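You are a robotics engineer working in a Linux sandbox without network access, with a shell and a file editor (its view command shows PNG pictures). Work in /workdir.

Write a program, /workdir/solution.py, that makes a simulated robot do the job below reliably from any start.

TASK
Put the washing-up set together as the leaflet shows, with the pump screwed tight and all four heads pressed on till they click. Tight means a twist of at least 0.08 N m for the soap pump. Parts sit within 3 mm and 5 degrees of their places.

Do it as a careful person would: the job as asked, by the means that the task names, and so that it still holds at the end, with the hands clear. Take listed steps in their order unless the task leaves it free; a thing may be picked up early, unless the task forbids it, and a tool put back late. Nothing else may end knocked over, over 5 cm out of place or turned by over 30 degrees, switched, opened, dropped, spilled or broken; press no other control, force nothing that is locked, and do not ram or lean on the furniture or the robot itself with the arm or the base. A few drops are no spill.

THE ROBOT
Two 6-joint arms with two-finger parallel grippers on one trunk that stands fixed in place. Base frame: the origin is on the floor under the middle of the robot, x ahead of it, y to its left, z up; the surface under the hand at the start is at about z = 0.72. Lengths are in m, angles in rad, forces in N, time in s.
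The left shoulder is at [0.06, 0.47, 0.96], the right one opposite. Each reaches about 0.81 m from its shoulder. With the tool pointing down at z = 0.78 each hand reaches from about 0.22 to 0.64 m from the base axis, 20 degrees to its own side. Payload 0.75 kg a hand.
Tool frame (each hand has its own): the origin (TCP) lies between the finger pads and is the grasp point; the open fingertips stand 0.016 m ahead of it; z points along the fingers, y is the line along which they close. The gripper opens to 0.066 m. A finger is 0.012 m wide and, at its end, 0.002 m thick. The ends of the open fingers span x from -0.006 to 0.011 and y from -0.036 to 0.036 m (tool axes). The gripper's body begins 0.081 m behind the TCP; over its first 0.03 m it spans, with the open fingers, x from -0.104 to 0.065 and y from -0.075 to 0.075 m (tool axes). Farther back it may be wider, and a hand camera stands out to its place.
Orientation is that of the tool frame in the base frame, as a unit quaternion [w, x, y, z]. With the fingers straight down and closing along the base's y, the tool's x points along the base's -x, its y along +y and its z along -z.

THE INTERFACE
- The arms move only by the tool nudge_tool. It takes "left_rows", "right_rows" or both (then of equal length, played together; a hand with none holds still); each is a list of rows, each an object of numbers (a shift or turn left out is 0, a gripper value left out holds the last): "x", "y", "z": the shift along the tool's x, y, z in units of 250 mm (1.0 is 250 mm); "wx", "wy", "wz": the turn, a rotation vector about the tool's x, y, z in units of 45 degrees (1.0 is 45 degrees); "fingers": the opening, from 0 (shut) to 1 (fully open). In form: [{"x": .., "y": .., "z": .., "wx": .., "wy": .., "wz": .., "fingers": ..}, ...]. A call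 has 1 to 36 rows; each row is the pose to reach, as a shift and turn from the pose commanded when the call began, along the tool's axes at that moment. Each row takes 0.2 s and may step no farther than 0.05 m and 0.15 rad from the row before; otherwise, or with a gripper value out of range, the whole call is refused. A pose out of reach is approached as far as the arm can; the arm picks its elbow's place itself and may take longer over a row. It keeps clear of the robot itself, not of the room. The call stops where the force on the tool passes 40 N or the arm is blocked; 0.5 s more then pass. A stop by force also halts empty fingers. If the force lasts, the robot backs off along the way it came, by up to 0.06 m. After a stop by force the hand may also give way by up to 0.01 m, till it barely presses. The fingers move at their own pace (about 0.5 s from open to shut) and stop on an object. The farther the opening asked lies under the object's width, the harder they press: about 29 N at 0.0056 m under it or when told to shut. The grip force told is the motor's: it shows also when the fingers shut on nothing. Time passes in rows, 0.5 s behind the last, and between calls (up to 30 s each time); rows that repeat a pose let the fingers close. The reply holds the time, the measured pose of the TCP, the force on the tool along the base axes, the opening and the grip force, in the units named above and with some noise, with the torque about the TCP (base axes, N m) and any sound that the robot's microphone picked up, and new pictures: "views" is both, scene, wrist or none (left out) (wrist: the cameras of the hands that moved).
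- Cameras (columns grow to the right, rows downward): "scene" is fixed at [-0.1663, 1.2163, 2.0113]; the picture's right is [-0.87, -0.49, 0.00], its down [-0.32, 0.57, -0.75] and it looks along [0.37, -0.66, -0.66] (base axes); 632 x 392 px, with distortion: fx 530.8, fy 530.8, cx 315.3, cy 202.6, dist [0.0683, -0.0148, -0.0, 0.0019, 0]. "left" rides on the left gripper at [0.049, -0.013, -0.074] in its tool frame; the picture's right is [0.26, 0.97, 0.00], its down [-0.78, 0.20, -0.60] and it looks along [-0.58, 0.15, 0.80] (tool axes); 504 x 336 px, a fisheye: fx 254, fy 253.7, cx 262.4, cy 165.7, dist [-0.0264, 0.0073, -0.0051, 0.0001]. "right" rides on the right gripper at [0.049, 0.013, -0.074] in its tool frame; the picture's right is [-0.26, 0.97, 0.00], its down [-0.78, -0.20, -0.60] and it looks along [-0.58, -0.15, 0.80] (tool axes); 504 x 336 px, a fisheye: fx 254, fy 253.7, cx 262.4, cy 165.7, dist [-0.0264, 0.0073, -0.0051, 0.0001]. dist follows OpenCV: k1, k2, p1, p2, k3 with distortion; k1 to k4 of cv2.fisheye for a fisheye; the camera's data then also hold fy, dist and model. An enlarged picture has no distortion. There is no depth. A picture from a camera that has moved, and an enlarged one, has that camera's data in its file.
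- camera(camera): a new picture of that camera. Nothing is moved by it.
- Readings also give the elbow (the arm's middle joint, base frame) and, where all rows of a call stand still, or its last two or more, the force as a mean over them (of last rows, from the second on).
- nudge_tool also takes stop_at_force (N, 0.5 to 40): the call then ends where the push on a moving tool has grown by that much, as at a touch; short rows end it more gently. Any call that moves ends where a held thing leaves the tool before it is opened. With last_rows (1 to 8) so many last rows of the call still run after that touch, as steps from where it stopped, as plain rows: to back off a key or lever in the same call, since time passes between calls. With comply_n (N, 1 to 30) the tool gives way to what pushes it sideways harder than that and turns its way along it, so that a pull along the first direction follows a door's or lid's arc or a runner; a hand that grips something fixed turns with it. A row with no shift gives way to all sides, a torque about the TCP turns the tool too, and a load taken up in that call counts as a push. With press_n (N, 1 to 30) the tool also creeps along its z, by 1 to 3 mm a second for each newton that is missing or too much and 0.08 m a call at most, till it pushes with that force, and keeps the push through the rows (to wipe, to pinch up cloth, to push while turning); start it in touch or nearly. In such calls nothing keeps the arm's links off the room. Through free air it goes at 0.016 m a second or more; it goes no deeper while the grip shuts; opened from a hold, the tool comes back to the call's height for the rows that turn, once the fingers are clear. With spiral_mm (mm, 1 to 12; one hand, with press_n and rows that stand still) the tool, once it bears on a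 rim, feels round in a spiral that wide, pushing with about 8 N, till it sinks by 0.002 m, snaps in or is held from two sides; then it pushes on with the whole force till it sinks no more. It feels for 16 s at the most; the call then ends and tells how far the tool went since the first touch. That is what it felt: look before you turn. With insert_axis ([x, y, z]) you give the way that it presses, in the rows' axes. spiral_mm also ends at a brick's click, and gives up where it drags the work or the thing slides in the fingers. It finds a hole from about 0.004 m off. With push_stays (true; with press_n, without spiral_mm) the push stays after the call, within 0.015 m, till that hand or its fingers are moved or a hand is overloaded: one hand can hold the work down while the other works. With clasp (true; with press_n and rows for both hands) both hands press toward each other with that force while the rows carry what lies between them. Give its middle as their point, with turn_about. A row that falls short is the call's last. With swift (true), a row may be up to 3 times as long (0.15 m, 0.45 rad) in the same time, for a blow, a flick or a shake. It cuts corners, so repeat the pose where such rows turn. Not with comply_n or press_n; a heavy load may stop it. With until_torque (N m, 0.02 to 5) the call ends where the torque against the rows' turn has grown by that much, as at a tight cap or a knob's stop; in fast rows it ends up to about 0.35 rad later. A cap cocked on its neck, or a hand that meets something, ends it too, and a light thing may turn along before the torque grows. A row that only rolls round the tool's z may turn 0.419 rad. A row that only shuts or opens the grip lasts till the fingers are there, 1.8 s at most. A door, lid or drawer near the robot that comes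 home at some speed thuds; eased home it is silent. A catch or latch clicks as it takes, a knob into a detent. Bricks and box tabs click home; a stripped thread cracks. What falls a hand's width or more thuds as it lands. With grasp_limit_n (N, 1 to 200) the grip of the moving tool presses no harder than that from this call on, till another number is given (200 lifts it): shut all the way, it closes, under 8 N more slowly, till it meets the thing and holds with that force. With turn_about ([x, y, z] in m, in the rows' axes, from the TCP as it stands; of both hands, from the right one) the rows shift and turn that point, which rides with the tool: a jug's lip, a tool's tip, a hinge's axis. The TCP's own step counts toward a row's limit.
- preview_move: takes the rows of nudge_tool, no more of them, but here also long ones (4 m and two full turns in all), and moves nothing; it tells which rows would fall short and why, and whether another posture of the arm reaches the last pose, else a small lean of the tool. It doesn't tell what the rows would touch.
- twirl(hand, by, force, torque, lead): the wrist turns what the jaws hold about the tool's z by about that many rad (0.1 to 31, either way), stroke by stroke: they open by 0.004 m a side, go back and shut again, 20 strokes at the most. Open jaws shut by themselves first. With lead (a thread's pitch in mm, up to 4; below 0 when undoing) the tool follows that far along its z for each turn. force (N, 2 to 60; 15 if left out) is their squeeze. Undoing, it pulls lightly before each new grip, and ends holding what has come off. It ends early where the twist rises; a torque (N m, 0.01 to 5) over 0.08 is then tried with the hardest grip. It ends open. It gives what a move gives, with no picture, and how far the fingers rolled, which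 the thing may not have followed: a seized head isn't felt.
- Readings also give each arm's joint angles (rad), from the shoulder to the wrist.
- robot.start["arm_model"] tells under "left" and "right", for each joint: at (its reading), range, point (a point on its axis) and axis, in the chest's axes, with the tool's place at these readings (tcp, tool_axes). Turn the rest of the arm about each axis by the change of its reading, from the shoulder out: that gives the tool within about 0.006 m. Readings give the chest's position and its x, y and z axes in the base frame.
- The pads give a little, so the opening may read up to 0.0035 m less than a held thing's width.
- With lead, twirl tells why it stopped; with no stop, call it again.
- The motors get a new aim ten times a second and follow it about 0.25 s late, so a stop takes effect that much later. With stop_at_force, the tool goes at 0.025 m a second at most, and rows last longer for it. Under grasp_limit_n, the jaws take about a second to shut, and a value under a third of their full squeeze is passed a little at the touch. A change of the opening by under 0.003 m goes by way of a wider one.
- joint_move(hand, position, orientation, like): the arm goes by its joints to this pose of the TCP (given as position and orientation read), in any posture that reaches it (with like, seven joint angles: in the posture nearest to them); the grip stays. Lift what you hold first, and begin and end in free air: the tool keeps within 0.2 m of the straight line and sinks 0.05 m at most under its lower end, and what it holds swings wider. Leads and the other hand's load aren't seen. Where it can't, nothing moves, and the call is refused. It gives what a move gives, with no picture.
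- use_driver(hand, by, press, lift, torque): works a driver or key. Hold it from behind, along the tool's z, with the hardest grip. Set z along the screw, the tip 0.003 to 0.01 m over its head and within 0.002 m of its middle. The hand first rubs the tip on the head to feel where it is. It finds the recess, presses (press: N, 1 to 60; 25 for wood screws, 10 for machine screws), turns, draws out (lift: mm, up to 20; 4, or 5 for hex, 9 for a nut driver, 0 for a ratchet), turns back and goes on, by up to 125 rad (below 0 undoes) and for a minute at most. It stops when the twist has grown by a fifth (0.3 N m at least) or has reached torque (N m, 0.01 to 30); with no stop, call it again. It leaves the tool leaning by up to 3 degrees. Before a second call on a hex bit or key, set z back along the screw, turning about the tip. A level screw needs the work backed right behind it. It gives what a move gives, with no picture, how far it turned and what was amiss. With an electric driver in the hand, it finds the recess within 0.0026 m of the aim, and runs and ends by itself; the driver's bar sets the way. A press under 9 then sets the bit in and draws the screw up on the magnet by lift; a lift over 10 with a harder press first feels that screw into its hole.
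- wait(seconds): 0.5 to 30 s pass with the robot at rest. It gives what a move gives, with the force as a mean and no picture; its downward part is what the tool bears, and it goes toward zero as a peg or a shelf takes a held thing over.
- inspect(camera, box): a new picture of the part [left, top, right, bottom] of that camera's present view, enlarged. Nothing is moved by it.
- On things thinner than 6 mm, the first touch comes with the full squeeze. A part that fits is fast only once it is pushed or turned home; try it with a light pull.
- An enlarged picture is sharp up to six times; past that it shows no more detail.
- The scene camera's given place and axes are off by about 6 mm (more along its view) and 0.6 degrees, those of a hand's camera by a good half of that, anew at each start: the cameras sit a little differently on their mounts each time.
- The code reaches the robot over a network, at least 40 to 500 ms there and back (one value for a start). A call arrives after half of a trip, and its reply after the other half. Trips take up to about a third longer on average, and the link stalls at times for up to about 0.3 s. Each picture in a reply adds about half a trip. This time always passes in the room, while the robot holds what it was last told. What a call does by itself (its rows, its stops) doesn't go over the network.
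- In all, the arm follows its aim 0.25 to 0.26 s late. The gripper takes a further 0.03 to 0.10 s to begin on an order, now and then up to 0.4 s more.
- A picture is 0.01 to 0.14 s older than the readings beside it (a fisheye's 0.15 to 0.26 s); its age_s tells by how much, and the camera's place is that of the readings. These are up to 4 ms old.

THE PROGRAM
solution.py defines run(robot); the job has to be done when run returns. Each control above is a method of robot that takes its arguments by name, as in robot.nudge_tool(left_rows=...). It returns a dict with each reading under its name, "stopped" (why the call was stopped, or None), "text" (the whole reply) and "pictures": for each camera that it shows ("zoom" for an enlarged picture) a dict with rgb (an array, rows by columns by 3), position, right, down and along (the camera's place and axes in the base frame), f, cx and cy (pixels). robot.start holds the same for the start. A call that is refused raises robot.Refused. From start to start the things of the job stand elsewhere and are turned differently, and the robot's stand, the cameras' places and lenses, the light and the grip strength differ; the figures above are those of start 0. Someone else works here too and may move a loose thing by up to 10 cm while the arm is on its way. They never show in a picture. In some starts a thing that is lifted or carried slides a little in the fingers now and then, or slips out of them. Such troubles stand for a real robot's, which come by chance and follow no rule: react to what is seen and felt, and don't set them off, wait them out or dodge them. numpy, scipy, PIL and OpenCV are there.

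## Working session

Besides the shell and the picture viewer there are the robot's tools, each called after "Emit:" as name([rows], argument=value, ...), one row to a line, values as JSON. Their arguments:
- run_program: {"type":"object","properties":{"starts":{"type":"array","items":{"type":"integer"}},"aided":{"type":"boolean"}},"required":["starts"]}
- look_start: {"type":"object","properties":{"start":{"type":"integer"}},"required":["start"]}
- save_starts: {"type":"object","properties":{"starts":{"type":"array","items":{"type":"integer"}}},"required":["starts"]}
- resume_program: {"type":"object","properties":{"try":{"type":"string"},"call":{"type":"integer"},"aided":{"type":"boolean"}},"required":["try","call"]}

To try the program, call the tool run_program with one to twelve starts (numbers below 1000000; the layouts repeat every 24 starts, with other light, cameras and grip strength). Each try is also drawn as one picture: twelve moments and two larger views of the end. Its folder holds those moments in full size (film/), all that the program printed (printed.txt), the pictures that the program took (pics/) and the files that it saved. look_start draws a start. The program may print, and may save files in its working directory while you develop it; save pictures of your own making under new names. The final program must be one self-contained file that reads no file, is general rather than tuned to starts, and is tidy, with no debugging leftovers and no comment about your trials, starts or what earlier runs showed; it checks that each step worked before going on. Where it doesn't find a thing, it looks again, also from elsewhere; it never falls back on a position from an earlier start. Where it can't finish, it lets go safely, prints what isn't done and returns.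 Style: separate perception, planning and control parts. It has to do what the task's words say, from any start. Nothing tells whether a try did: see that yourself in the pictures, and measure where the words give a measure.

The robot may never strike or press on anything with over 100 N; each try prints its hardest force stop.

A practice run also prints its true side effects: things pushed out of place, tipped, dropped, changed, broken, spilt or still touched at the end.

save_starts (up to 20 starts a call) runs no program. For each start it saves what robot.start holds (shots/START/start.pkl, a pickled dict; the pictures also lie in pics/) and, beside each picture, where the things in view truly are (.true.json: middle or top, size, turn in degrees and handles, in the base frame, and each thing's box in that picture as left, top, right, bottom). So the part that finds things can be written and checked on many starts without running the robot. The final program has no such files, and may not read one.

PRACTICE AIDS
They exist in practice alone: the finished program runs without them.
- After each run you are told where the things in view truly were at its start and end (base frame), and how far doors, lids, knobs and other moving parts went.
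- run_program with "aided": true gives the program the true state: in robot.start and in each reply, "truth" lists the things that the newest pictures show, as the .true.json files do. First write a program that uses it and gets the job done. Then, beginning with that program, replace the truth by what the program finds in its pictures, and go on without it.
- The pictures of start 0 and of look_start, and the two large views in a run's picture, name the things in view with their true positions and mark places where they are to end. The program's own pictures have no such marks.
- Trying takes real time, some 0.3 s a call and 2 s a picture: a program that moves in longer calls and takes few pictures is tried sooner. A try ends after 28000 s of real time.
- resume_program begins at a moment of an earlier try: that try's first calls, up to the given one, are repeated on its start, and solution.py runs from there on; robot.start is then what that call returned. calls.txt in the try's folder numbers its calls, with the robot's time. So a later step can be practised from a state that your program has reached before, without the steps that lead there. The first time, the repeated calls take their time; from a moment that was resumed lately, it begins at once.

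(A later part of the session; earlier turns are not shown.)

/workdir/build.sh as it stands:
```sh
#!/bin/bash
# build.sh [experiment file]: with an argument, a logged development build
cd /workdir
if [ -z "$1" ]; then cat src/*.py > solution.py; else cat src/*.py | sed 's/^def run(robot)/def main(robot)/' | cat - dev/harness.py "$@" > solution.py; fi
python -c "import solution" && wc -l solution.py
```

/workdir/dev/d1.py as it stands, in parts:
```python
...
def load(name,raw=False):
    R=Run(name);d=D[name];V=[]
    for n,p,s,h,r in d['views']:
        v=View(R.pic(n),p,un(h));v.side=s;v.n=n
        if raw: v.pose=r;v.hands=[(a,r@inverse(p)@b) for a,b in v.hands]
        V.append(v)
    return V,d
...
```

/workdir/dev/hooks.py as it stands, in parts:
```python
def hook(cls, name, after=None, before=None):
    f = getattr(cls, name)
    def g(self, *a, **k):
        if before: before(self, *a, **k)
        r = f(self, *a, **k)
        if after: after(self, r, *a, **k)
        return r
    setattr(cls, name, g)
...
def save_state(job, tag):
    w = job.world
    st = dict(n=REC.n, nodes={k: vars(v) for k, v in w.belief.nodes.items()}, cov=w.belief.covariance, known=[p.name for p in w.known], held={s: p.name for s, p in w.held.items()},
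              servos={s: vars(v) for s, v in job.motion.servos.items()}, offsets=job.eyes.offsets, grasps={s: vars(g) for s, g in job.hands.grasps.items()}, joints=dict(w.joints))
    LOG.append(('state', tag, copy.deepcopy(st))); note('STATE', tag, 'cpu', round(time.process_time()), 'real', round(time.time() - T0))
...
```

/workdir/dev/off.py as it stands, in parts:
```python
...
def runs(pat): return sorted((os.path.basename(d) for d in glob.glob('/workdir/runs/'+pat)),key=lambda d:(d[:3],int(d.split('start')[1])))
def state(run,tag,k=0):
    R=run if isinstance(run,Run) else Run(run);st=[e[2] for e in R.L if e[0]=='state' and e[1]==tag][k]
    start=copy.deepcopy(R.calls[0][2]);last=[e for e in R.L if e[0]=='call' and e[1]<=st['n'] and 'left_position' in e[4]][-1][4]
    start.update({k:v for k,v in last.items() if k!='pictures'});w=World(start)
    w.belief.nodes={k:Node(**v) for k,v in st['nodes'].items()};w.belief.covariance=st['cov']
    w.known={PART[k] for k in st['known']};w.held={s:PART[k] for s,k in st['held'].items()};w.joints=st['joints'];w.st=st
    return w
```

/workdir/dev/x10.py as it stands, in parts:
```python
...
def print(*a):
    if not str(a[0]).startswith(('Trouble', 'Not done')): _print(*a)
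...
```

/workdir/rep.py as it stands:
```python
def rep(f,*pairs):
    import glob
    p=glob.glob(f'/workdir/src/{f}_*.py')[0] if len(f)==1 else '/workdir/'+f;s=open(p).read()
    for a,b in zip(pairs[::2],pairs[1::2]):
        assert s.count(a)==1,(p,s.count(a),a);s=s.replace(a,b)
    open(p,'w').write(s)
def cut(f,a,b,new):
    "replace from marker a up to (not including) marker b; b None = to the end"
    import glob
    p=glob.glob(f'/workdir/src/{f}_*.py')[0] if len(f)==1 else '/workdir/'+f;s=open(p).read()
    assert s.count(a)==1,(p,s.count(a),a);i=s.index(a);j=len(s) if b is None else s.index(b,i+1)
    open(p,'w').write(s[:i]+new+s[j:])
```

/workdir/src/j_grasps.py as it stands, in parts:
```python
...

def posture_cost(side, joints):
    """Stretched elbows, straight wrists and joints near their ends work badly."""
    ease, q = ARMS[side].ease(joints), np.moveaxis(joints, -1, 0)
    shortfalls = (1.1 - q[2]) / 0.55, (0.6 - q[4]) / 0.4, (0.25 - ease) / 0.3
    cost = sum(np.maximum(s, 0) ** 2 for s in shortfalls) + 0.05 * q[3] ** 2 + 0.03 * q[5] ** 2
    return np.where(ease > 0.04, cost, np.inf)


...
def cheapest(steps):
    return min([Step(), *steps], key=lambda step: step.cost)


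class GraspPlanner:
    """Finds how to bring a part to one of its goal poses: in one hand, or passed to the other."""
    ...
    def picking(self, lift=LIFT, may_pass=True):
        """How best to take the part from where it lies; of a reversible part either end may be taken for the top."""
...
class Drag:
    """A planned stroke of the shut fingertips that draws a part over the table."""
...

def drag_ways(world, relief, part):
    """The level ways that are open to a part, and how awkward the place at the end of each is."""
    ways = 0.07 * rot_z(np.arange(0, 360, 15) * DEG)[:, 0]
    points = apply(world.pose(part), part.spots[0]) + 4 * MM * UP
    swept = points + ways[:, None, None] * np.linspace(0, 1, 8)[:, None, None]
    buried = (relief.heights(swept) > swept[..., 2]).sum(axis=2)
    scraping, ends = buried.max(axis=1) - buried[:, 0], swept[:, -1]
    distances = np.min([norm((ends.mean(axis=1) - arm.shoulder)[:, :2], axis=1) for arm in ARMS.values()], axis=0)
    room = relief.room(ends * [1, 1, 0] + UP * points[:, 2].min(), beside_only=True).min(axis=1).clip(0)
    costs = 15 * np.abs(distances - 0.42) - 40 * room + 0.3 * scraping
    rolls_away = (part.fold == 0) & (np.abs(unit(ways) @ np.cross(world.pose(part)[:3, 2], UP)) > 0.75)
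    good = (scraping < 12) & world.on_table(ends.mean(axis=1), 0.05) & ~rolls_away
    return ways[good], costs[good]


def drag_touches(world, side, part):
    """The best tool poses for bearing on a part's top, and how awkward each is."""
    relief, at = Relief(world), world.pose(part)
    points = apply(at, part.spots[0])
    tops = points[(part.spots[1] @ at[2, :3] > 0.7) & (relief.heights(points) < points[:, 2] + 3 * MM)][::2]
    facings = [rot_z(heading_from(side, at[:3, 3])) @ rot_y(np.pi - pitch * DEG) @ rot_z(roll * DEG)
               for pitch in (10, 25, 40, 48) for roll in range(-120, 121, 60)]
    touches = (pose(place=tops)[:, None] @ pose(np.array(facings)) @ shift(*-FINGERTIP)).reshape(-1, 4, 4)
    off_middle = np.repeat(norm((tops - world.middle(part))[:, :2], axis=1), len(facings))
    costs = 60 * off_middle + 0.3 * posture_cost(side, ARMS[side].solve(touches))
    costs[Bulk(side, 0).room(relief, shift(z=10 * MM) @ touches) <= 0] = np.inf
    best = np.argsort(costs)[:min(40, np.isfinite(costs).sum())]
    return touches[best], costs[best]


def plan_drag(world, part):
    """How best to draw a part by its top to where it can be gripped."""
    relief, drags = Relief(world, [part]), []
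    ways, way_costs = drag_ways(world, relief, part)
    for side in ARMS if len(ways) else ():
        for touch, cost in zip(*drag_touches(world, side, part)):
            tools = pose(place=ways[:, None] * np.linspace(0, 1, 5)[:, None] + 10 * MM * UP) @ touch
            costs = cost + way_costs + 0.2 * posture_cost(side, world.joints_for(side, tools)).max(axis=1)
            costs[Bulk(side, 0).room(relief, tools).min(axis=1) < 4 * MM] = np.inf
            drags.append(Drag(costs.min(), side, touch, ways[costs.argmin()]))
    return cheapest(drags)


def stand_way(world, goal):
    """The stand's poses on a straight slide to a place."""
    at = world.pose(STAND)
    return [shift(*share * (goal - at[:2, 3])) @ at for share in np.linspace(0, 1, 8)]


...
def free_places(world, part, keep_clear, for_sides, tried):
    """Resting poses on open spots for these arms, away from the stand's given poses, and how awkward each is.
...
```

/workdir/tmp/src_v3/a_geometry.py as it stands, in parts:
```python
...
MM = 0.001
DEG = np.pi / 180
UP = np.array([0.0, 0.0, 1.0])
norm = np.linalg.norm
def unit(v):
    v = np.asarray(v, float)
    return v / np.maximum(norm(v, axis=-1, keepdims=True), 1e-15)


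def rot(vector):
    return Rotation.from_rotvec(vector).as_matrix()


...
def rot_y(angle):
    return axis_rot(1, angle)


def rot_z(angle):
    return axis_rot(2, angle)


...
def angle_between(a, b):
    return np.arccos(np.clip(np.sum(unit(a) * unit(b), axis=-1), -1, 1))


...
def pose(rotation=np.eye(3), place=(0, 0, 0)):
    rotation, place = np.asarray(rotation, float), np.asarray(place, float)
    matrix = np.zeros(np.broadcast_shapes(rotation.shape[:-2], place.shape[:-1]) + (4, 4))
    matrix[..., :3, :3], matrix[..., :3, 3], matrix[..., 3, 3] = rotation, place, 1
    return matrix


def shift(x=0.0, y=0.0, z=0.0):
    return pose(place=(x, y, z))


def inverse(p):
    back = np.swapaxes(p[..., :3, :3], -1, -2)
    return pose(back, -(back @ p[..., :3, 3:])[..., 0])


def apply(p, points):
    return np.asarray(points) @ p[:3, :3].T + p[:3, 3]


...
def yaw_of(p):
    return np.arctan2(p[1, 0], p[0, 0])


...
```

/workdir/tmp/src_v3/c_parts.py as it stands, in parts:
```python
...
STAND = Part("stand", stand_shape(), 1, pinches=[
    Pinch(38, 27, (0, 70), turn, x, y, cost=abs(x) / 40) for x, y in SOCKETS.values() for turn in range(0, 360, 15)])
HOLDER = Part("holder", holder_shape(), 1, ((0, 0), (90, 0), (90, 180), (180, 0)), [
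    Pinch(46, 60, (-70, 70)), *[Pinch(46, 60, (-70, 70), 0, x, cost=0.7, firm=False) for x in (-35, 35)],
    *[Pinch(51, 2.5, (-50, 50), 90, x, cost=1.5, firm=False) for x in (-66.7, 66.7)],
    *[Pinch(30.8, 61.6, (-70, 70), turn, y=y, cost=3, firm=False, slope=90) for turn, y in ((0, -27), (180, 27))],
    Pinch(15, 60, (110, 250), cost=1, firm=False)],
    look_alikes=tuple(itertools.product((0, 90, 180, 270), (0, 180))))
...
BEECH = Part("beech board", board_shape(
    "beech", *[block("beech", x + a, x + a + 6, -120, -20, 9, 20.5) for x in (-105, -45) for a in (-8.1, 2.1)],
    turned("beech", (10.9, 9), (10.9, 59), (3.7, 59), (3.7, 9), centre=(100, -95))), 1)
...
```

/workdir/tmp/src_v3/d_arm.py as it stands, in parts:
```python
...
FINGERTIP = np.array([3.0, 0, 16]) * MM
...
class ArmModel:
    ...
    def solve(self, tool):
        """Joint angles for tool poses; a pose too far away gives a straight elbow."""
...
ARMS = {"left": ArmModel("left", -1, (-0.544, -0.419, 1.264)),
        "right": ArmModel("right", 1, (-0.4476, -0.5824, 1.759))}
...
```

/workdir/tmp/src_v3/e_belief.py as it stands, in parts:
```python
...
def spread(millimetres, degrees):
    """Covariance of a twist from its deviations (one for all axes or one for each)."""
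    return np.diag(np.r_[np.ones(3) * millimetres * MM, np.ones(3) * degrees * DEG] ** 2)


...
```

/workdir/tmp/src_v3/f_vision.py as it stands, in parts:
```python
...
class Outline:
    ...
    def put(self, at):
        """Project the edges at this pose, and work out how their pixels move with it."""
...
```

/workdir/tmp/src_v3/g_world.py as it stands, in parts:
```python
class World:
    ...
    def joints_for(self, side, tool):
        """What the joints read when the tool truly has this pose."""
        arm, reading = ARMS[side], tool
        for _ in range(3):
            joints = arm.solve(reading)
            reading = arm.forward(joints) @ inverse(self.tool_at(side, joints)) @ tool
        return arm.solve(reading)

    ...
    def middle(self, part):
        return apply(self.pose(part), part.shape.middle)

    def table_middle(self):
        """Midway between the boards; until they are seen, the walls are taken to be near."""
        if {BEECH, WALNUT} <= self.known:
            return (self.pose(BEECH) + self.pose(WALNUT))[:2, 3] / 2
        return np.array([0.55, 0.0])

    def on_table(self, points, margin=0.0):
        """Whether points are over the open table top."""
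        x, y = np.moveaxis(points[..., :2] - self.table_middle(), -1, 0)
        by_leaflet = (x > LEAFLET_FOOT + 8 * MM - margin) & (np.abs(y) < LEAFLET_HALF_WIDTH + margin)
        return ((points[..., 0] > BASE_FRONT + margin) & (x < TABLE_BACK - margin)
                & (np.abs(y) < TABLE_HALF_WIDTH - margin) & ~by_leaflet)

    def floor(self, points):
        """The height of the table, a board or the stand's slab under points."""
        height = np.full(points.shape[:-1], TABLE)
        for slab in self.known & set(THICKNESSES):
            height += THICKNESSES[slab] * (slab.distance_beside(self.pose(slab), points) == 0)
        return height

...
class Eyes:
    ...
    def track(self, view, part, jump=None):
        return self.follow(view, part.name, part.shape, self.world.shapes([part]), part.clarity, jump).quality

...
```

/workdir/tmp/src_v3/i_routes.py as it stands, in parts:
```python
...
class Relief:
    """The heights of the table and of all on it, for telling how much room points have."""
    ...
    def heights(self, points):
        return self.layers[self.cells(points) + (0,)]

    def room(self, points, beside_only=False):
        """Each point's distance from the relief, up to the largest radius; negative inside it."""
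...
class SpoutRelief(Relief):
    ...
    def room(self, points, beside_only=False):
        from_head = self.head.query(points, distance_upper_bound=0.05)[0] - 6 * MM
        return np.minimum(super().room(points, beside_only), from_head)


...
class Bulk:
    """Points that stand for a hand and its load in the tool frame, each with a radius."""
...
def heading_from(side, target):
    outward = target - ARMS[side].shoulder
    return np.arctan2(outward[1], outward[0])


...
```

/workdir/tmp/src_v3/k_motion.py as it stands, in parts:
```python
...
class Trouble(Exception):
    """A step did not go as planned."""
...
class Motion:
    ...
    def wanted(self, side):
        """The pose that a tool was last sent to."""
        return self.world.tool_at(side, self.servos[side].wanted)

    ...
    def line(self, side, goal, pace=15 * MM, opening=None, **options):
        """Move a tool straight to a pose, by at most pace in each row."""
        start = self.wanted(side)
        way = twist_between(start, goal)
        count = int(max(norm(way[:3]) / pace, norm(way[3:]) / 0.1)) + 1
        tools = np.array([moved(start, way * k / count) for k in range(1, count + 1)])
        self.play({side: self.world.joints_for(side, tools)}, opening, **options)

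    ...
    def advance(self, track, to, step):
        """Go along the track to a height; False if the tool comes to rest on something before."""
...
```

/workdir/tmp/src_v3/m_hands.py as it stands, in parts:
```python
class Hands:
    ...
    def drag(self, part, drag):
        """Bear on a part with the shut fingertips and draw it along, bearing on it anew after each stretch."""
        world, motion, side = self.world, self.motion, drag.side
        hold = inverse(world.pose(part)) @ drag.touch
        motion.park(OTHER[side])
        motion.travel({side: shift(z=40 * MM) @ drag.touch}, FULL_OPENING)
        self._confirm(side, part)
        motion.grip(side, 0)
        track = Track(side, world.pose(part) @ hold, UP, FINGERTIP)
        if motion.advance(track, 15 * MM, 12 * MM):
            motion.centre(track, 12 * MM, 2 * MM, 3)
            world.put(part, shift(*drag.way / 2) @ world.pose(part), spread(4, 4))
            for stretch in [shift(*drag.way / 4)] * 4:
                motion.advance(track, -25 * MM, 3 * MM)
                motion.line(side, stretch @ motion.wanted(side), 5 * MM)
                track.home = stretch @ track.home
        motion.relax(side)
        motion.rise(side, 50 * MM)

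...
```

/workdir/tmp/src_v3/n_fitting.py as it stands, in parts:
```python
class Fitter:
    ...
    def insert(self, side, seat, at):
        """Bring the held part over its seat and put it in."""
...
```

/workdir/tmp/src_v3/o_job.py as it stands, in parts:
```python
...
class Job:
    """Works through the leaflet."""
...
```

```bash
cd /workdir && cat dev/k7.py; echo ---; cat dev/k6.py | head -30; nproc
```

```text
import sys; sys.path.insert(0,'/workdir/dev')
from i1 import *
RUNS={}
for r in runs('03[4579]*')+runs('050*'): RUNS[int(r.split('start')[1])%24]=r
def cases(kinds=('NONE',)):
    T=[l for l in open('/workdir/tmp/k6.txt') if l[:4] in kinds]
    for lay in sorted({int(l.split()[1]) for l in T}):
        w=state(RUNS[lay],'stand'); r=np.random.default_rng(lay)
        for part in LOOSE:
            if part not in w.known or part in DIVIDERS or part in HANDLES.values(): continue
            at0=w.pose(part); relief=Relief(w,[part]); f0=w.floor(w.middle(part)[None])[0]
            for k in range(3):
                for _ in range(30):
                    a=r.uniform(-np.pi,np.pi); at=shift(*r.uniform(.05,.1)*np.array([np.cos(a),np.sin(a)]))@at0; pts=apply(at,part.spots[0]); fl=w.floor(pts)
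                    if np.ptp(fl)==0 and abs(fl[0]-f0)<1e-3 and w.on_table(pts,0.0).all() and (relief.heights(pts)<fl[0]+3*MM).all(): break
                else: continue
                w.put(part,at,spread(1,1)); m=w.middle(part)
                if any(f"{lay} {part.name} {m.round(3)}" in l for l in T): yield lay,w,part
            w.put(part,at0,spread(1,1))
if __name__=='__main__':
    ims=[]
    for lay,w,part in cases():
        m=w.middle(part); ways,_=drag_ways(w,Relief(w,[part]),part); t=time.time(); d=plan_drag(w,part); t=time.time()-t
        print(lay,part.name,m,round(min(norm((m-arm.shoulder)[:2]) for arm in ARMS.values()),3),'tilt',round(angle_between(w.pose(part)[:3,2],UP)/DEG),'ways',len(ways),'touches',[len(drag_touches(w,s,part)[0]) for s in ARMS],round(d.cost,1),f'{t:.1f}s')
        h=Relief(w).layers[...,0]; im=cv2.cvtColor((np.clip((h-TABLE)/.12,0,1)**.5*255).astype('uint8'),cv2.COLOR_GRAY2BGR)
        if d.side:
            p=apply(d.touch,FINGERTIP); cv2.arrowedLine(im,tuple(map(int,Relief.cells(p)[::-1])),tuple(map(int,Relief.cells(p+d.way)[::-1])),(0,0,255))
        c=Relief.cells(m); ims.append(im[c[0]-100:c[0]+60,c[1]-80:c[1]+80][::-1,::-1])
    ims+=[ims[0]*0]*(-len(ims)%7); cv2.imwrite('/workdir/tmp/a.png',np.vstack([np.hstack(ims[i:i+7]) for i in range(0,len(ims),7)]))
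---
# coverage: can a displaced part still be taken?
import sys; sys.path.insert(0,'/workdir/dev')
from i1 import *
from multiprocessing import Pool
RUNS={}
for r in runs('03[4579]*')+runs('050*'): RUNS[int(r.split('start')[1])%24]=r
def one(lay):
    w=state(RUNS[lay],'stand'); r=np.random.default_rng(lay+int(sys.argv[1])); out=[]
    for part in LOOSE:
        if part not in w.known or part in DIVIDERS or part in HANDLES.values(): continue
        at0=w.pose(part); relief=Relief(w,[part]); f0=w.floor(w.middle(part)[None])[0]
        for k in range(3):
            for _ in range(30):
                a=r.uniform(-np.pi,np.pi); at=shift(*r.uniform(.05,.1)*np.array([np.cos(a),np.sin(a)]))@at0; pts=apply(at,part.spots[0]); fl=w.floor(pts)
                if np.ptp(fl)==0 and abs(fl[0]-f0)<1e-3 and w.on_table(pts,0.0).all() and (relief.heights(pts)<fl[0]+3*MM).all(): break
            else: continue
            w.put(part,at,spread(1,1)); m=w.middle(part); d=min(norm((m-arm.shoulder)[:2]) for arm in ARMS.values())
            places,costs=free_places(w,part,[w.pose(STAND)],ARMS,()); res='NONE'
            for gs in (grasps_of,makeshift_grasps_of):
                s=GraspPlanner(w,part,places,.03,False,gs,costs).picking(may_pass=False)
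                if s.side: res=gs.__name__[:4]; break
            else:
                if plan_drag(w,part).side: res='drag'
            out.append((res,lay,part.name,m.round(3),round(d,2),round(s.cost,1)))
        w.put(part,at0,spread(1,1))
    return out
with Pool(os.cpu_count()) as P: O=sum(P.map(one,sorted(RUNS)),[])
import collections; print(len(RUNS),collections.Counter(o[0] for o in O))
for o in O:
    if o[0]!='gras': print(*o)
2
```

```bash
cd /workdir && head -40 tmp/k6.txt | cut -c1-100; cat > dev/k11.py <<'EOF'
# coverage: can a displaced holder still be taken?
import sys; sys.path.insert(0,'/workdir/dev')
from i1 import *
from multiprocessing import Pool
RUNS={}
for r in runs('03[4579]*')+runs('050*'): RUNS[int(r.split('start')[1])%24]=r
def spots(lay):
    w=state(RUNS[lay],'stand'); part=HOLDER
    if part not in w.known: return
    at0=w.pose(part); relief=Relief(w,[part]); f0=w.floor(w.middle(part)[None])[0]
    for a in np.arange(0,360,20)*DEG:
        at=shift(*.095*np.array([np.cos(a),np.sin(a)]))@at0; pts=apply(at,part.spots[0]); fl=w.floor(pts)
        if np.ptp(fl)==0 and abs(fl[0]-f0)<1e-3 and w.on_table(pts,0.0).all() and (relief.heights(pts)<fl[0]+3*MM).all():
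            w.put(part,at,spread(1,1)); m=w.middle(part); d=min(norm((m-arm.shoulder)[:2]) for arm in ARMS.values())
            yield w,m,d
def one(lay):
    out=[]; part=HOLDER
    for w,m,d in spots(lay):
        if d<.62: out.append(('near',)); continue
        places,costs=free_places(w,part,[w.pose(STAND)],ARMS,()); res='NONE'
        for gs in (grasps_of,makeshift_grasps_of):
            s=GraspPlanner(w,part,places,.03,False,gs,costs).picking(may_pass=False)
            if s.side: res=gs.__name__[:4]; break
        else:
            s=plan_drag(w,part)
            if s.side: res='drag'
        out.append((res,lay,m.round(3),round(yaw_of(w.pose(part))/DEG),round(d,2),round(s.cost,1)))
    return out
if __name__=='__main__':
    with Pool(os.cpu_count()) as P: O=sum(P.map(one,sorted(RUNS),1),[])
    import collections; print(len(RUNS),collections.Counter(o[0] for o in O))
    for o in O:
        if o[0] not in('gras','near'): print(*o)
EOF
time timeout 500 python dev/k11.py
```

```text
2
22 Counter({'gras': 535, 'NONE': 21, 'make': 16, 'drag': 11})
drag 0 pump head [0.7  0.14 0.73] 0.72 inf
drag 1 purple head [ 0.66 -0.03  0.75] 0.74 inf
make 1 teal head [ 0.78 -0.49  0.76] 0.72 4.5
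NONE 1 teal head [ 0.83 -0.36  0.76] 0.78 inf
NONE 1 teal head [ 0.78 -0.35  0.76] 0.73 inf
NONE 1 pump head [0.64 0.21 0.74] 0.64 inf
drag 1 pump head [0.63 0.21 0.74] 0.62 inf
make 1 pump [0.61 0.15 0.74] 0.64 4.5
make 1 pump [0.62 0.2  0.74] 0.62 7.2
make 1 pump [0.61 0.2  0.74] 0.62 7.6
drag 2 pump [0.77 0.33 0.74] 0.72 inf
NONE 2 pump [0.79 0.29 0.74] 0.76 inf
make 3 holder [0.77 0.3  0.76] 0.73 4.2
make 3 holder [0.78 0.33 0.76] 0.73 4.7
NONE 4 teal head [ 0.83 -0.35  0.74] 0.78 inf
NONE 4 teal head [ 0.84 -0.4   0.74] 0.78 inf
NONE 4 teal head [ 0.75 -0.4   0.74] 0.69 inf
NONE 4 pump head [ 0.66 -0.02  0.73] 0.75 inf
NONE 7 teal head [ 0.79 -0.3   0.76] 0.75 inf
drag 7 teal head [ 0.78 -0.36  0.76] 0.73 inf
NONE 7 teal head [ 0.81 -0.35  0.76] 0.76 inf
NONE 7 pump [0.79 0.21 0.73] 0.78 inf
NONE 7 pump [0.83 0.23 0.73] 0.8 inf
NONE 7 pump [0.78 0.22 0.73] 0.76 inf
NONE 8 purple head [ 0.81 -0.36  0.75] 0.76 inf
NONE 8 purple head [ 0.8  -0.36  0.75] 0.75 inf
NONE 8 purple head [ 0.85 -0.41  0.75] 0.8 inf
make 8 pump head [ 0.52 -0.01  0.73] 0.65 5.3
NONE 9 holder [0.85 0.23 0.76] 0.82 inf
drag 9 holder [0.83 0.29 0.76] 0.79 inf
drag 9 holder [0.83 0.3  0.76] 0.79 inf
make 11 holder [0.8  0.3  0.76] 0.76 5.2
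drag 12 purple head [ 0.8  -0.56  0.76] 0.74 inf
make 14 pink block [0.74 0.25 0.76] 0.72 3.3
make 14 pink block [0.76 0.26 0.76] 0.73 4.0
drag 17 pink block [0.8  0.35 0.73] 0.75 inf
drag 17 pink block [0.8  0.36 0.73] 0.74 inf
NONE 17 pink block [0.81 0.35 0.73] 0.76 inf
22 Counter({'near': 40, 'gras': 25, 'make': 6, 'NONE': 3, 'drag': 1})
make 3 [0.81 0.3  0.76] -46 0.77 5.9
make 3 [0.8  0.34 0.76] -46 0.75 5.6
make 3 [0.79 0.36 0.76] -46 0.73 4.6
NONE 9 [0.86 0.24 0.76] -18 0.83 inf
NONE 9 [0.85 0.28 0.76] -18 0.81 inf
drag 9 [0.83 0.3  0.76] -18 0.79 8.8
NONE 9 [0.85 0.21 0.76] -18 0.83 inf
make 11 [0.81 0.32 0.76] 115 0.76 6.4
make 11 [0.8  0.35 0.76] 115 0.75 5.1
make 11 [0.8  0.29 0.76] 115 0.77 6.4
real	1m34.633s
user	3m3.488s
sys	0m1.340s
```

```bash
cd /workdir; python - <<'EOF'
import pickle
s=pickle.load(open('/workdir/shots/0/start.pkl','rb'))
m=s['arm_model']['left']
print([ (j['range']) for j in (m['joints'] if isinstance(m,dict) and 'joints' in m else m)] if True else '')
EOF
cat > dev/k12.py <<'EOF'
import sys; sys.path.insert(0,'/workdir/dev')
from k11 import *
print(sorted(RUNS))
w=state(RUNS[22],'stand'); at=w.pose(HOLDER); print(at[:3,3],yaw_of(at)/DEG, w.pose(BEECH)[:3,3], w.table_middle())
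w.put(HOLDER,pose(rot_z(13*DEG),(.841,.264,at[2,3])),spread(1,1))
d=plan_drag(w,HOLDER)
print(d.cost,d.side)
if d.side: print(apply(inverse(w.pose(HOLDER))@d.touch,FINGERTIP)/MM,d.way,angle_between(d.touch[:3,2],-UP)/DEG,w.joints_for(d.side,d.touch),d.touch[:3,:3])
EOF
python dev/k12.py
```

```text
[0, 1, 2, 3, 4, 5, 6, 7, 8, 9, 10, 11, 12, 13, 14, 17, 18, 19, 20, 21, 22, 23]
[0.74 0.27 0.73] 10.336795866475729 [0.55 0.3  0.72] [ 0.55 -0.  ]
9.789475460846331 left
[-58.37  28.28  61.6 ] [-0.02  0.07  0.  ] 48.000000000000014 [ 0.26  1.16  0.71 -0.01  0.42  0.05] [[-0.65  0.26  0.72]
 [ 0.17  0.97 -0.19]
 [-0.74  0.   -0.67]]Traceback (most recent call last):
  File "<stdin>", line 4, in <module>
TypeError: string indices must be integers, not 'str'
```

```bash
cd /workdir && ls runs/055_start142/film | head -20; grep -h "out of reach" runs/0[345]*/notes.txt | cut -c1-260 | head -8; grep -l "could not be gripped" runs/0[345]*/printed.txt
```

```text
00_0s.png
01_23s.png
02_49s.png
03_75s.png
04_126s.png
05_157s.png
06_210s.png
07_281s.png
08_374s.png
09_464s.png
10_590s.png
11_718s.png
[780] TEXT nudge_tool None ["left hand out of reach, approached as far as the arm can: row 23 (row 23: the arm would meet the robot's body; short by 0.017 m and 0.035 rad)"]
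[780] TROUBLE a move ended early: out of reach
runs/041_start89/printed.txt
runs/042_start87/printed.txt
runs/044_start89/printed.txt
runs/045_start95/printed.txt
runs/046_start48/printed.txt
runs/047_start50/printed.txt
runs/048_start48/printed.txt
runs/049_start95/printed.txt
runs/054_start124/printed.txt
runs/055_start142/printed.txt
```

```bash
cd /workdir && python - <<'EOF'
import pickle
s=pickle.load(open('/workdir/shots/0/start.pkl','rb'))
m=s['arm_model']['left']
print(str(m)[:1200])
EOF
grep -n "HIGH\|LOW\|ease(" src/*.py | cut -c1-170; cat rep.py
```

```text
{'at': [0.74124, 0.25115, 0.0, 1.39417, 0.0, 1.51023, 0.73862], 'range': [[-3.05433, 3.05433], [-1.81514, 1.22173], [0.0, 0.0], [0.03491, 3.10669], [-3.05433, 3.05433], [-1.8326, 2.19911], [-3.05433, 3.05433]], 'point': [[0.06, 0.47, -0.048], [0.06, 0.47, 0.0], [0.06, 0.47, 0.0], [0.1575, 0.3807, 0.2758], [0.3047, 0.246, 0.2609], [0.3782, 0.1787, 0.2534], [0.3772, 0.1797, 0.1487]], 'axis': [[0.0, 0.0, -1.0], [0.6752, 0.7376, 0.0], [0.0, 0.0, 0.0], [0.6752, 0.7376, 0.0], [-0.7356, 0.6733, 0.0745], [0.6752, 0.7376, 0.0001], [0.0102, -0.0095, 0.9999]], 'slides': [False, False, False, False, False, False, False], 'tcp': [0.3763, 0.1806, 0.0537], 'tool_axes': [[-1.0, 0.0017, 0.0094], [0.0018, 1.0, 0.0094], [-0.0094, 0.0095, -0.9999]]}
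src/d_arm.py:27:    LOW = np.array([-2.0, -0.33, 0.38, -2.7, 0.2, -2.95])
src/d_arm.py:28:    HIGH = np.array([2.4, 1.2, 3.0, 2.7, 2.15, 2.95])
src/d_arm.py:74:    def ease(self, joints):
src/d_arm.py:76:        return np.minimum(joints - self.LOW, self.HIGH - joints).min(axis=-1)
src/i_routes.py:156:    return [stop for stop in stops[1:] if arm.ease(stop) >= min(arm.ease(joints), 0.03) - 1e-9]
src/i_routes.py:228:            + np.where(arm.ease(joints) > 0.12, 0, np.inf))
src/i_routes.py:231:            & (arm.ease(world.joints_for(side, tools[order])) > 0.03))
src/j_grasps.py:57:    ease, q = ARMS[side].ease(joints), np.moveaxis(joints, -1, 0)
src/j_grasps.py:170:                          and ARMS[side].ease(self.world.joints_for(side, at)) > 0.1
src/n_fitting.py:41:        self._release(side, seat)
src/n_fitting.py:49:        self._release(side, seat)
src/n_fitting.py:122:    def _release(self, side, seat):
def rep(f,*pairs):
    import glob
    p=glob.glob(f'/workdir/src/{f}_*.py')[0] if len(f)==1 else '/workdir/'+f;s=open(p).read()
    for a,b in zip(pairs[::2],pairs[1::2]):
        assert s.count(a)==1,(p,s.count(a),a);s=s.replace(a,b)
    open(p,'w').write(s)
def cut(f,a,b,new):
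    "replace from marker a up to (not including) marker b; b None = to the end"
    import glob
    p=glob.glob(f'/workdir/src/{f}_*.py')[0] if len(f)==1 else '/workdir/'+f;s=open(p).read()
    assert s.count(a)==1,(p,s.count(a),a);i=s.index(a);j=len(s) if b is None else s.index(b,i+1)
    open(p,'w').write(s[:i]+new+s[j:])
```

```bash
cd /workdir && python - <<'EOF'
from rep import *
rep('j',
'''    """The best tool poses for bearing on a part's top, and how awkward each is."""
''','''    """The best tool poses for bearing on a part's top or hooking behind its rim, and how awkward each is."""
''',
'''    facings = [rot_z(heading_from(side, at[:3, 3])) @ rot_y(np.pi - pitch * DEG) @ rot_z(roll * DEG)
               for pitch in (10, 25, 40, 48) for roll in range(-120, 121, 60)]
''','''    if part is HOLDER:
        tops += (world.middle(part) - tops) * [0.18, 0.18, 0]
    facings = [rot_z(heading_from(side, at[:3, 3])) @ rot_y(np.pi - pitch * DEG) @ rot_z(roll * DEG)
               for pitch in (10, 25, 40, 48, 55) for roll in range(-120, 121, 60)]
''',
'''    """How best to draw a part by its top to where it can be gripped."""
''','''    """How best to draw a part by its top to where it can be gripped. A pull past its middle only swings it round."""
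''',
'''            costs[Bulk(side, 0).room(relief, tools)''','''            costs += 30 * np.abs(np.cross(unit(ways), apply(touch, FINGERTIP) - world.middle(part))[:, 2])
            costs[Bulk(side, 0).room(relief, tools)''')
EOF
python dev/k12.py; time timeout 500 python dev/k7.py | cut -c1-120
```

```text
[0, 1, 2, 3, 4, 5, 6, 7, 8, 9, 10, 11, 12, 13, 14, 17, 18, 19, 20, 21, 22, 23]
[0.74 0.27 0.73] 10.336795866475729 [0.55 0.3  0.72] [ 0.55 -0.  ]
inf None
1 teal head [ 0.78 -0.35  0.75] 0.729 tilt 0 ways 8 touches [0, 33] inf 0.4s
1 pump head [0.64 0.22 0.74] 0.636 tilt 0 ways 9 touches [17, 0] inf 0.4s
4 teal head [ 0.84 -0.4   0.74] 0.781 tilt 90 ways 6 touches [0, 0] inf 0.3s
4 teal head [ 0.75 -0.4   0.74] 0.692 tilt 90 ways 6 touches [0, 0] inf 0.3s
4 pump head [ 0.66 -0.02  0.73] 0.749 tilt 0 ways 5 touches [0, 0] inf 0.4s
7 teal head [ 0.81 -0.35  0.76] 0.756 tilt 0 ways 9 touches [0, 3] 4.9 0.3s
7 pump [0.83 0.23 0.73] 0.803 tilt 81 ways 1 touches [0, 0] inf 0.3s
7 pump [0.78 0.22 0.73] 0.764 tilt 81 ways 4 touches [0, 0] inf 0.3s
8 purple head [ 0.81 -0.36  0.75] 0.758 tilt 0 ways 12 touches [0, 0] inf 0.3s
8 purple head [ 0.8  -0.36  0.75] 0.747 tilt 0 ways 12 touches [0, 0] inf 0.3s
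8 purple head [ 0.85 -0.4   0.75] 0.797 tilt 0 ways 15 touches [0, 0] inf 0.3s
9 holder [0.85 0.23 0.76] 0.825 tilt 7 ways 8 touches [0, 0] inf 0.3s
17 pink block [0.81 0.35 0.74] 0.76 tilt 90 ways 13 touches [30, 0] 7.0 0.5s
18 pink block [0.83 0.25 0.77] 0.802 tilt 0 ways 5 touches [0, 0] inf 0.3s
18 pink block [0.83 0.25 0.77] 0.804 tilt 0 ways 5 touches [0, 0] inf 0.3s
real	0m19.791s
user	0m19.559s
sys	0m0.220s
```

```bash
cd /workdir && sed -n 150,205p src/i_routes.py && python - <<'EOF'
from rep import *
rep('j',
'def posture_cost(side, joints):','def posture_cost(side, joints, least_ease=0.04):',
'np.where(ease > 0.04, cost, np.inf)','np.where(ease > least_ease, cost, np.inf)',
'posture_cost(side, ARMS[side].solve(touches))','posture_cost(side, ARMS[side].solve(touches), 0)',
'0.2 * posture_cost(side, world.joints_for(side, tools)).max','0.2 * posture_cost(side, world.joints_for(side, tools), 0).max')
EOF
python dev/k12.py; time timeout 500 python dev/k7.py | cut -c1-120
```

```text
    swung = [joints - swing * np.eye(6)[0] for swing in (0.15, 0.35, 0.6)]
    for start in (joints, *backed, *swung):
        place = world.tool_at(side, start)[:3, 3]
        heights = level + np.array((0, 0.025, 0.05, 0.08, 0.12, 0.16, 0.22) if start is joints else (0.05, 0.14))
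        rises = np.clip((heights - place[2]) / norm((place - arm.shoulder)[:2]), 0, 0.7)
        stops += [start - rise * np.eye(6)[1] for rise in np.unique([0, *rises])]
    return [stop for stop in stops[1:] if arm.ease(stop) >= min(arm.ease(joints), 0.03) - 1e-9]


def plan_route(world, relief, side, goal, alone=True):
    """Joint angles along the shortest way to a tool pose that keeps the hand and its load clear of things.

    An arm that moves alone also keeps clear of the other one. Gives None if there is no such way.
    """
    bulk = Bulk.of(world, side)
    ends = np.array([world.joints[side], world.joints_for(side, goal)])
    tools = world.tool_at(side, ends)
    places, room, apart = tools[:, :3, 3], bulk.room(relief, tools), room_between_arms(world, side, tools)
    detours = [stop for end in ends for stop in stops_near(world, side, end, places[:, 2].max())]
    stops = np.array([*ends, ARMS[side].PARKED, *detours])

    @lru_cache(None)
    def spare_room(a, b):
        way = world.tool_at(side, np.linspace(stops[a], stops[b], 2 + int(np.abs(stops[b] - stops[a]).max() / 0.04)))
        easing = 0.25 * norm(way[:, None, :3, 3] - places, axis=2) - 3 * MM
        spare = (bulk.room(relief, way) - np.minimum((room + easing).min(axis=1), 28 * MM)).min()
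        midway = norm(way[:, None, :2, 3] - places[:, :2], axis=2).min(axis=1) > 0.06
        spare = spread_points(way[midway], bulk.points)[..., 2].min(initial=CRUISING + spare) - CRUISING
        if alone:
            needed = np.minimum((apart + easing).min(axis=1), 20 * MM)
            spare = (room_between_arms(world, side, way) - needed).min(initial=spare)
        return spare

    for squeeze in np.array([0.01, 7, 14]) * MM:
        lengths = norm((stops[:, None] - stops) * [1, 1, 0.8, 0.4, 0.4, 0.3], axis=2) + 0.1
        while True:
            distances, onward = dijkstra(lengths, indices=1, return_predecessors=True)
            if np.isinf(distances[0]):
                break
            route = [0]
            while route[-1] != 1 and spare_room(*sorted((route[-1], onward[route[-1]]))) > -squeeze:
                route.append(onward[route[-1]])
            if route[-1] == 1:
                return joint_path(side, list(stops[route]))
            lengths[route[-1], onward[route[-1]]] = lengths[onward[route[-1]], route[-1]] = 0
    return None


def heading_from(side, target):
    outward = target - ARMS[side].shoulder
    return np.arctan2(outward[1], outward[0])


def viewing_pose(world, side, target, sight, distance, roll=0.0, raised=17 * DEG):
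    """Tool poses that look along the sight lines at a target, which shows above the fingertips."""
    mount = world.mount(side)
[0, 1, 2, 3, 4, 5, 6, 7, 8, 9, 10, 11, 12, 13, 14, 17, 18, 19, 20, 21, 22, 23]
[0.74 0.27 0.73] 10.336795866475729 [0.55 0.3  0.72] [ 0.55 -0.  ]
inf None
1 teal head [ 0.78 -0.35  0.75] 0.729 tilt 0 ways 8 touches [0, 40] inf 0.4s
1 pump head [0.64 0.22 0.74] 0.636 tilt 0 ways 9 touches [23, 0] inf 0.4s
4 teal head [ 0.84 -0.4   0.74] 0.781 tilt 90 ways 6 touches [0, 0] inf 0.3s
4 teal head [ 0.75 -0.4   0.74] 0.692 tilt 90 ways 6 touches [0, 5] inf 0.3s
4 pump head [ 0.66 -0.02  0.73] 0.749 tilt 0 ways 5 touches [0, 0] inf 0.3s
7 teal head [ 0.81 -0.35  0.76] 0.756 tilt 0 ways 9 touches [0, 40] 4.1 0.3s
7 pump [0.83 0.23 0.73] 0.803 tilt 81 ways 1 touches [0, 0] inf 0.3s
7 pump [0.78 0.22 0.73] 0.764 tilt 81 ways 4 touches [0, 0] inf 0.3s
8 purple head [ 0.81 -0.36  0.75] 0.758 tilt 0 ways 12 touches [0, 0] inf 0.3s
8 purple head [ 0.8  -0.36  0.75] 0.747 tilt 0 ways 12 touches [0, 1] inf 0.3s
8 purple head [ 0.85 -0.4   0.75] 0.797 tilt 0 ways 15 touches [0, 0] inf 0.3s
9 holder [0.85 0.23 0.76] 0.825 tilt 7 ways 8 touches [0, 0] inf 0.3s
17 pink block [0.81 0.35 0.74] 0.76 tilt 90 ways 13 touches [40, 0] 5.5 0.5s
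18 pink block [0.83 0.25 0.77] 0.802 tilt 0 ways 5 touches [0, 0] inf 0.3s
18 pink block [0.83 0.25 0.77] 0.804 tilt 0 ways 5 touches [0, 0] inf 0.3s
real	0m19.012s
user	0m18.754s
sys	0m0.252s
```

```bash
cd /workdir && cat >> dev/k12.py <<'EOF'
T,c=drag_touches(w,'left',HOLDER); print(len(T), at[2,3]); relief=Relief(w,[HOLDER]); ways,wc=drag_ways(w,relief,HOLDER); print(np.c_[ways*100,wc])
for t,cc in list(zip(T,c))[::4]:
    print(apply(inverse(w.pose(HOLDER))@t,FINGERTIP)/MM, round(angle_between(t[:3,2],-UP)/DEG), ARMS['left'].solve(t), w.joints_for('left',shift(z=.01)@t), round(cc,1), Bulk('left',0).room(relief,shift(z=.01)@t))
EOF
python dev/k12.py
```

```text
[0, 1, 2, 3, 4, 5, 6, 7, 8, 9, 10, 11, 12, 13, 14, 17, 18, 19, 20, 21, 22, 23]
[0.74 0.27 0.73] 10.336795866475729 [0.55 0.3  0.72] [ 0.55 -0.  ]
inf None
8 0.7255703392176068
[[-7.   -0.    0.    4.49]
 [-6.76  1.81  0.    3.97]
 [-6.06  3.5   0.    4.01]
 [-4.95  4.95  0.    4.45]
 [-3.5   6.06  0.    5.11]
 [-1.81  6.76  0.    5.34]]
[-47.86  23.19  61.6 ] 55 [ 0.26  1.17  0.77 -0.01  0.24  0.01] [ 0.26  1.16  0.76 -0.01  0.26  0.06] 3.7 0.033999999999999996
[-47.86  23.19  61.6 ] 55 [0.26 1.17 0.79 0.01 0.22 2.09] [0.26 1.15 0.79 0.   0.24 2.14] 3.8 0.033999999999999996
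```

```bash
cd /workdir && python - <<'EOF'
from rep import *
rep('j',
'''    if part is HOLDER:
        tops += (world.middle(part) - tops) * [0.18, 0.18, 0]
''','''    if part is HOLDER and at[2, 2] > 0.9:
        tops = apply(at, HOLDER_MOUTH)
''','(10, 25, 40, 48, 55)','(10, 25, 40, 48)',
'''def drag_ways(world''','''HOLDER_MOUTH = np.array([(x, y, 61.6) for x in (-55, -30, 0, 40, 55) for y in (-16, 0, 16)]) * MM


def drag_ways(world''')
EOF
python dev/k12.py
```

```text
[0, 1, 2, 3, 4, 5, 6, 7, 8, 9, 10, 11, 12, 13, 14, 17, 18, 19, 20, 21, 22, 23]
[0.74 0.27 0.73] 10.336795866475729 [0.55 0.3  0.72] [ 0.55 -0.  ]
inf None
0 0.7255703392176068
[[-7.   -0.    0.    4.49]
 [-6.76  1.81  0.    3.97]
 [-6.06  3.5   0.    4.01]
 [-4.95  4.95  0.    4.45]
 [-3.5   6.06  0.    5.11]
 [-1.81  6.76  0.    5.34]]
```

```bash
cd /workdir && sed -n 1,130p src/a_geometry.py | grep -n "def " && python - <<'EOF'
from rep import *
cut('j','def plan_drag(','def stand_way(','''def dragged(tool, way):
    """The tool's poses when its fingertips have gone level ways. It leans with them, so that the wrist stays bent."""
    tip = apply(tool, FINGERTIP)
    return pose(rot(np.cross(way, UP) / 0.27), tip + way) @ shift(*-tip) @ tool


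def plan_drag(world, part):
    """How best to draw a part by its top to where it can be gripped. A pull past its middle only swings it round."""
    relief, drags = Relief(world, [part]), []
    ways, way_costs = drag_ways(world, relief, part)
    for side in ARMS if len(ways) else ():
        for touch, cost in zip(*drag_touches(world, side, part)):
            tools = dragged(shift(z=10 * MM) @ touch, ways[:, None] * np.linspace(0, 1, 5)[:, None])
            costs = cost + way_costs + 0.2 * posture_cost(side, world.joints_for(side, tools), 0).max(axis=1)
            costs += 30 * np.abs(np.cross(unit(ways), apply(touch, FINGERTIP) - world.middle(part))[:, 2])
            costs[Bulk(side, 0).room(relief, tools).min(axis=1) < 4 * MM] = np.inf
            drags.append(Drag(costs.min(), side, touch, ways[costs.argmin()]))
    return cheapest(drags)


''')
rep('j','(10, 25, 40, 48)','(10, 25, 40, 48, 54)')
rep('m','''            for stretch in [shift(*drag.way / 4)] * 4:
                motion.advance(track, -25 * MM, 3 * MM)
                motion.line(side, stretch @ motion.wanted(side), 5 * MM)
                track.home = stretch @ track.home
''','''            for stretch in [drag.way / 4] * 4:
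                motion.advance(track, -25 * MM, 3 * MM)
                motion.line(side, dragged(motion.wanted(side), stretch), 5 * MM)
                track.home = dragged(track.home, stretch)
''')
EOF
sed -n '/^def rot(/,/^$/p' src/a_geometry.py; python dev/k12.py; time timeout 500 python dev/k7.py | cut -c1-120
```

```text
28:def unit(v):
33:def rot(vector):
37:def rot_vector(matrix):
41:def axis_rot(axis, angle):
53:def rot_x(angle):
57:def rot_y(angle):
61:def rot_z(angle):
65:def rot_between(a, b):
74:def angle_between(a, b):
78:def wrap(angle, period=2 * np.pi):
82:def pose(rotation=np.eye(3), place=(0, 0, 0)):
89:def shift(x=0.0, y=0.0, z=0.0):
93:def inverse(p):
98:def apply(p, points):
102:def moved(p, twist):
107:def twist_between(a, b):
111:def yaw_of(p):
115:def circle_about(centre, radius):
120:def skew(v):
124:def carry_twist(origin, to):
def rot(vector):
    return Rotation.from_rotvec(vector).as_matrix()

[0, 1, 2, 3, 4, 5, 6, 7, 8, 9, 10, 11, 12, 13, 14, 17, 18, 19, 20, 21, 22, 23]
[0.74 0.27 0.73] 10.336795866475729 [0.55 0.3  0.72] [ 0.55 -0.  ]Traceback (most recent call last):
  File "/workdir/dev/k12.py", line 6, in <module>
    d=plan_drag(w,HOLDER)
  File "<string>", line 1988, in plan_drag
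  File "<string>", line 1979, in dragged
  File "<string>", line 34, in rot
  File "scipy/spatial/transform/_rotation.pyx", line 1280, in scipy.spatial.transform._rotation.Rotation.from_rotvec
ValueError: Expected `rot_vec` to have shape (3,) or (N, 3), got (6, 5, 3)
Traceback (most recent call last):
  File "/workdir/dev/k7.py", line 23, in <module>
    m=w.middle(part); ways,_=drag_ways(w,Relief(w,[part]),part); t=time.time(); d=plan_drag(w,part); t=time.time()-t
                                                                                  ~~~~~~~~~^^^^^^^^
  File "<string>", line 1988, in plan_drag
  File "<string>", line 1979, in dragged
  File "<string>", line 34, in rot
  File "scipy/spatial/transform/_rotation.pyx", line 1280, in scipy.spatial.transform._rotation.Rotation.from_rotvec
ValueError: Expected `rot_vec` to have shape (3,) or (N, 3), got (8, 5, 3)

real	0m1.472s
user	0m1.406s
sys	0m0.068s
```

```bash
cd /workdir && python - <<'EOF'
from rep import *
rep('j','''    """The tool's poses when its fingertips have gone level ways. It leans with them, so that the wrist stays bent."""
''','''    """The tool's poses when its fingertips have gone level ways. They swing ahead, so that the wrist stays bent."""
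''','''            tools = dragged(shift(z=10 * MM) @ touch, ways[:, None] * np.linspace(0, 1, 5)[:, None])
''','''            tools = np.stack([dragged(shift(z=10 * MM) @ touch, ways * share) for share in np.linspace(0, 1, 5)], 1)
''')
EOF
python dev/k12.py; time timeout 500 python dev/k7.py | cut -c1-120
```

```text
[0, 1, 2, 3, 4, 5, 6, 7, 8, 9, 10, 11, 12, 13, 14, 17, 18, 19, 20, 21, 22, 23]
[0.74 0.27 0.73] 10.336795866475729 [0.55 0.3  0.72] [ 0.55 -0.  ]
8.516162485967554 left
[-55.   16.   61.6] [-0.07  0.02  0.  ] 54.0 [ 0.28  1.17  0.77 -0.06  0.26  0.12] [[-0.57  0.26  0.78]
 [ 0.15  0.97 -0.21]
 [-0.81  0.   -0.59]]
6 0.7255703392176068
[[-7.   -0.    0.    4.49]
 [-6.76  1.81  0.    3.97]
 [-6.06  3.5   0.    4.01]
 [-4.95  4.95  0.    4.45]
 [-3.5   6.06  0.    5.11]
 [-1.81  6.76  0.    5.34]]
[-55.   -0.   61.6] 54 [ 0.3   1.2   0.71 -0.11  0.29  2.22] [ 0.3   1.18  0.71 -0.11  0.3   2.27] 3.9 0.019999999552965164
[-55.   16.   61.6] 54 [ 0.28  1.16  0.8  -0.08  0.24 -2.  ] [ 0.28  1.14  0.8  -0.08  0.25 -1.96] 3.9 0.0156842952221632
1 teal head [ 0.78 -0.35  0.75] 0.729 tilt 0 ways 8 touches [0, 40] 4.1 0.4s
1 pump head [0.64 0.22 0.74] 0.636 tilt 0 ways 9 touches [23, 0] inf 0.4s
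4 teal head [ 0.84 -0.4   0.74] 0.781 tilt 90 ways 6 touches [0, 0] inf 0.3s
4 teal head [ 0.75 -0.4   0.74] 0.692 tilt 90 ways 6 touches [0, 5] inf 0.3s
4 pump head [ 0.66 -0.02  0.73] 0.749 tilt 0 ways 5 touches [0, 0] inf 0.3s
7 teal head [ 0.81 -0.35  0.76] 0.756 tilt 0 ways 9 touches [0, 40] 3.8 0.4s
7 pump [0.83 0.23 0.73] 0.803 tilt 81 ways 1 touches [0, 0] inf 0.3s
7 pump [0.78 0.22 0.73] 0.764 tilt 81 ways 4 touches [0, 0] inf 0.3s
8 purple head [ 0.81 -0.36  0.75] 0.758 tilt 0 ways 12 touches [0, 0] inf 0.3s
8 purple head [ 0.8  -0.36  0.75] 0.747 tilt 0 ways 12 touches [0, 1] inf 0.3s
8 purple head [ 0.85 -0.4   0.75] 0.797 tilt 0 ways 15 touches [0, 0] inf 0.3s
9 holder [0.85 0.23 0.76] 0.825 tilt 7 ways 8 touches [0, 0] inf 0.3s
17 pink block [0.81 0.35 0.74] 0.76 tilt 90 ways 13 touches [40, 0] 5.3 0.5s
18 pink block [0.83 0.25 0.77] 0.802 tilt 0 ways 5 touches [0, 0] inf 0.3s
18 pink block [0.83 0.25 0.77] 0.804 tilt 0 ways 5 touches [0, 0] inf 0.3s
real	0m18.491s
user	0m18.234s
sys	0m0.252s
```

```bash
cd /workdir && cat > dev/x13.py <<'EOF'
hook(Job, 'finish', before=lambda s: save_state(s, 'end'))
hook(Job, 'dislodge', before=lambda s, part: save_state(s, 'dislodge'))
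def _stop(s, r, seat): raise Trouble('enough')
hook(Job, 'complete', after=_stop)
_att = Job.attempt
Job.attempt = lambda s, a, *b, tries=5, then=None: _att(s, a, *b, tries=min(tries, 4), then=then)
EOF
./build.sh dev/hooks.py dev/x13.py
```

```text
3227 solution.py
```

Emit:
run_program(starts=[142], aided=true)

```text
start 142: the program ran to its end; ended at 282 s after 186 calls; force stops 0; side effects: none; picture: runs/056_start142/film.png
truly, at the start (base frame, m): stone sink stand middle [0.416, -0.036, 0.748], turned 52.0 degrees; white sponge holder middle [0.748, 0.268, 0.756], turned 11.0 degrees; green divider middle [0.443, 0.225, 0.768], turned -90.0 degrees; green divider middle [0.502, 0.225, 0.768], turned -90.0 degrees; green soap dispenser middle [0.299, 0.458, 0.77], turned -139.0 degrees; pink sponge block middle [0.33, 0.129, 0.762], turned 33.0 degrees; blue scouring block middle [0.554, 0.278, 0.771], turned 149.0 degrees; teal tipped brush handle middle [0.645, -0.385, 0.784], turned -90.0 degrees; orange tipped brush handle middle [0.645, -0.225, 0.784], turned -90.0 degrees; purple tipped brush handle middle [0.645, -0.305, 0.784], turned -90.0 degrees; soap pump middle [0.488, 0.437, 0.735], turned -150.0 degrees; pump head middle [0.354, 0.317, 0.73], turned 53.0 degrees; teal bottle brush head middle [0.584, -0.385, 0.764], turned 5.0 degrees; orange pot brush head middle [0.447, -0.434, 0.754], turned 156.0 degrees; purple sponge head middle [0.441, -0.247, 0.762], turned -122.0 degrees; walnut drying board middle [0.55, -0.305, 0.737], turned -90.0 degrees
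truly, at the end (base frame, m): stone sink stand middle [0.35, 0.022, 0.748], turned 62.0 degrees; white sponge holder middle [0.375, 0.009, 0.763], turned 62.0 degrees; green divider middle [0.443, 0.225, 0.768], turned -90.0 degrees; green divider middle [0.502, 0.225, 0.768], turned -90.0 degrees; green soap dispenser middle [0.299, 0.458, 0.77], turned -139.0 degrees; pink sponge block middle [0.447, 0.348, 0.771], turned 60.0 degrees; blue scouring block middle [0.554, 0.278, 0.771], turned 149.0 degrees; teal tipped brush handle middle [0.645, -0.385, 0.784], turned -90.0 degrees; orange tipped brush handle middle [0.645, -0.225, 0.784], turned -90.0 degrees; purple tipped brush handle middle [0.645, -0.305, 0.784], turned -90.0 degrees; soap pump middle [0.488, 0.437, 0.735], turned -150.0 degrees; pump head middle [0.354, 0.317, 0.73], turned 53.0 degrees; teal bottle brush head middle [0.584, -0.385, 0.764], turned 5.0 degrees; orange pot brush head middle [0.447, -0.434, 0.754], turned 156.0 degrees; purple sponge head middle [0.441, -0.247, 0.762], turned -122.0 degrees; walnut drying board middle [0.55, -0.305, 0.737], turned -90.0 degrees
Giving up: enough.
Not done: holder on stand, divider 1 on holder, divider 2 on holder, dispenser on holder, pump on dispenser, pump head on pump, blue block on holder, pink block on holder, teal handle on stand, orange handle on stand, purple handle on stand, teal head on teal handle, orange head on orange handle, purple head on purple handle.
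calls 186 real 299 in calls 245 cpu 55 MB 250
```

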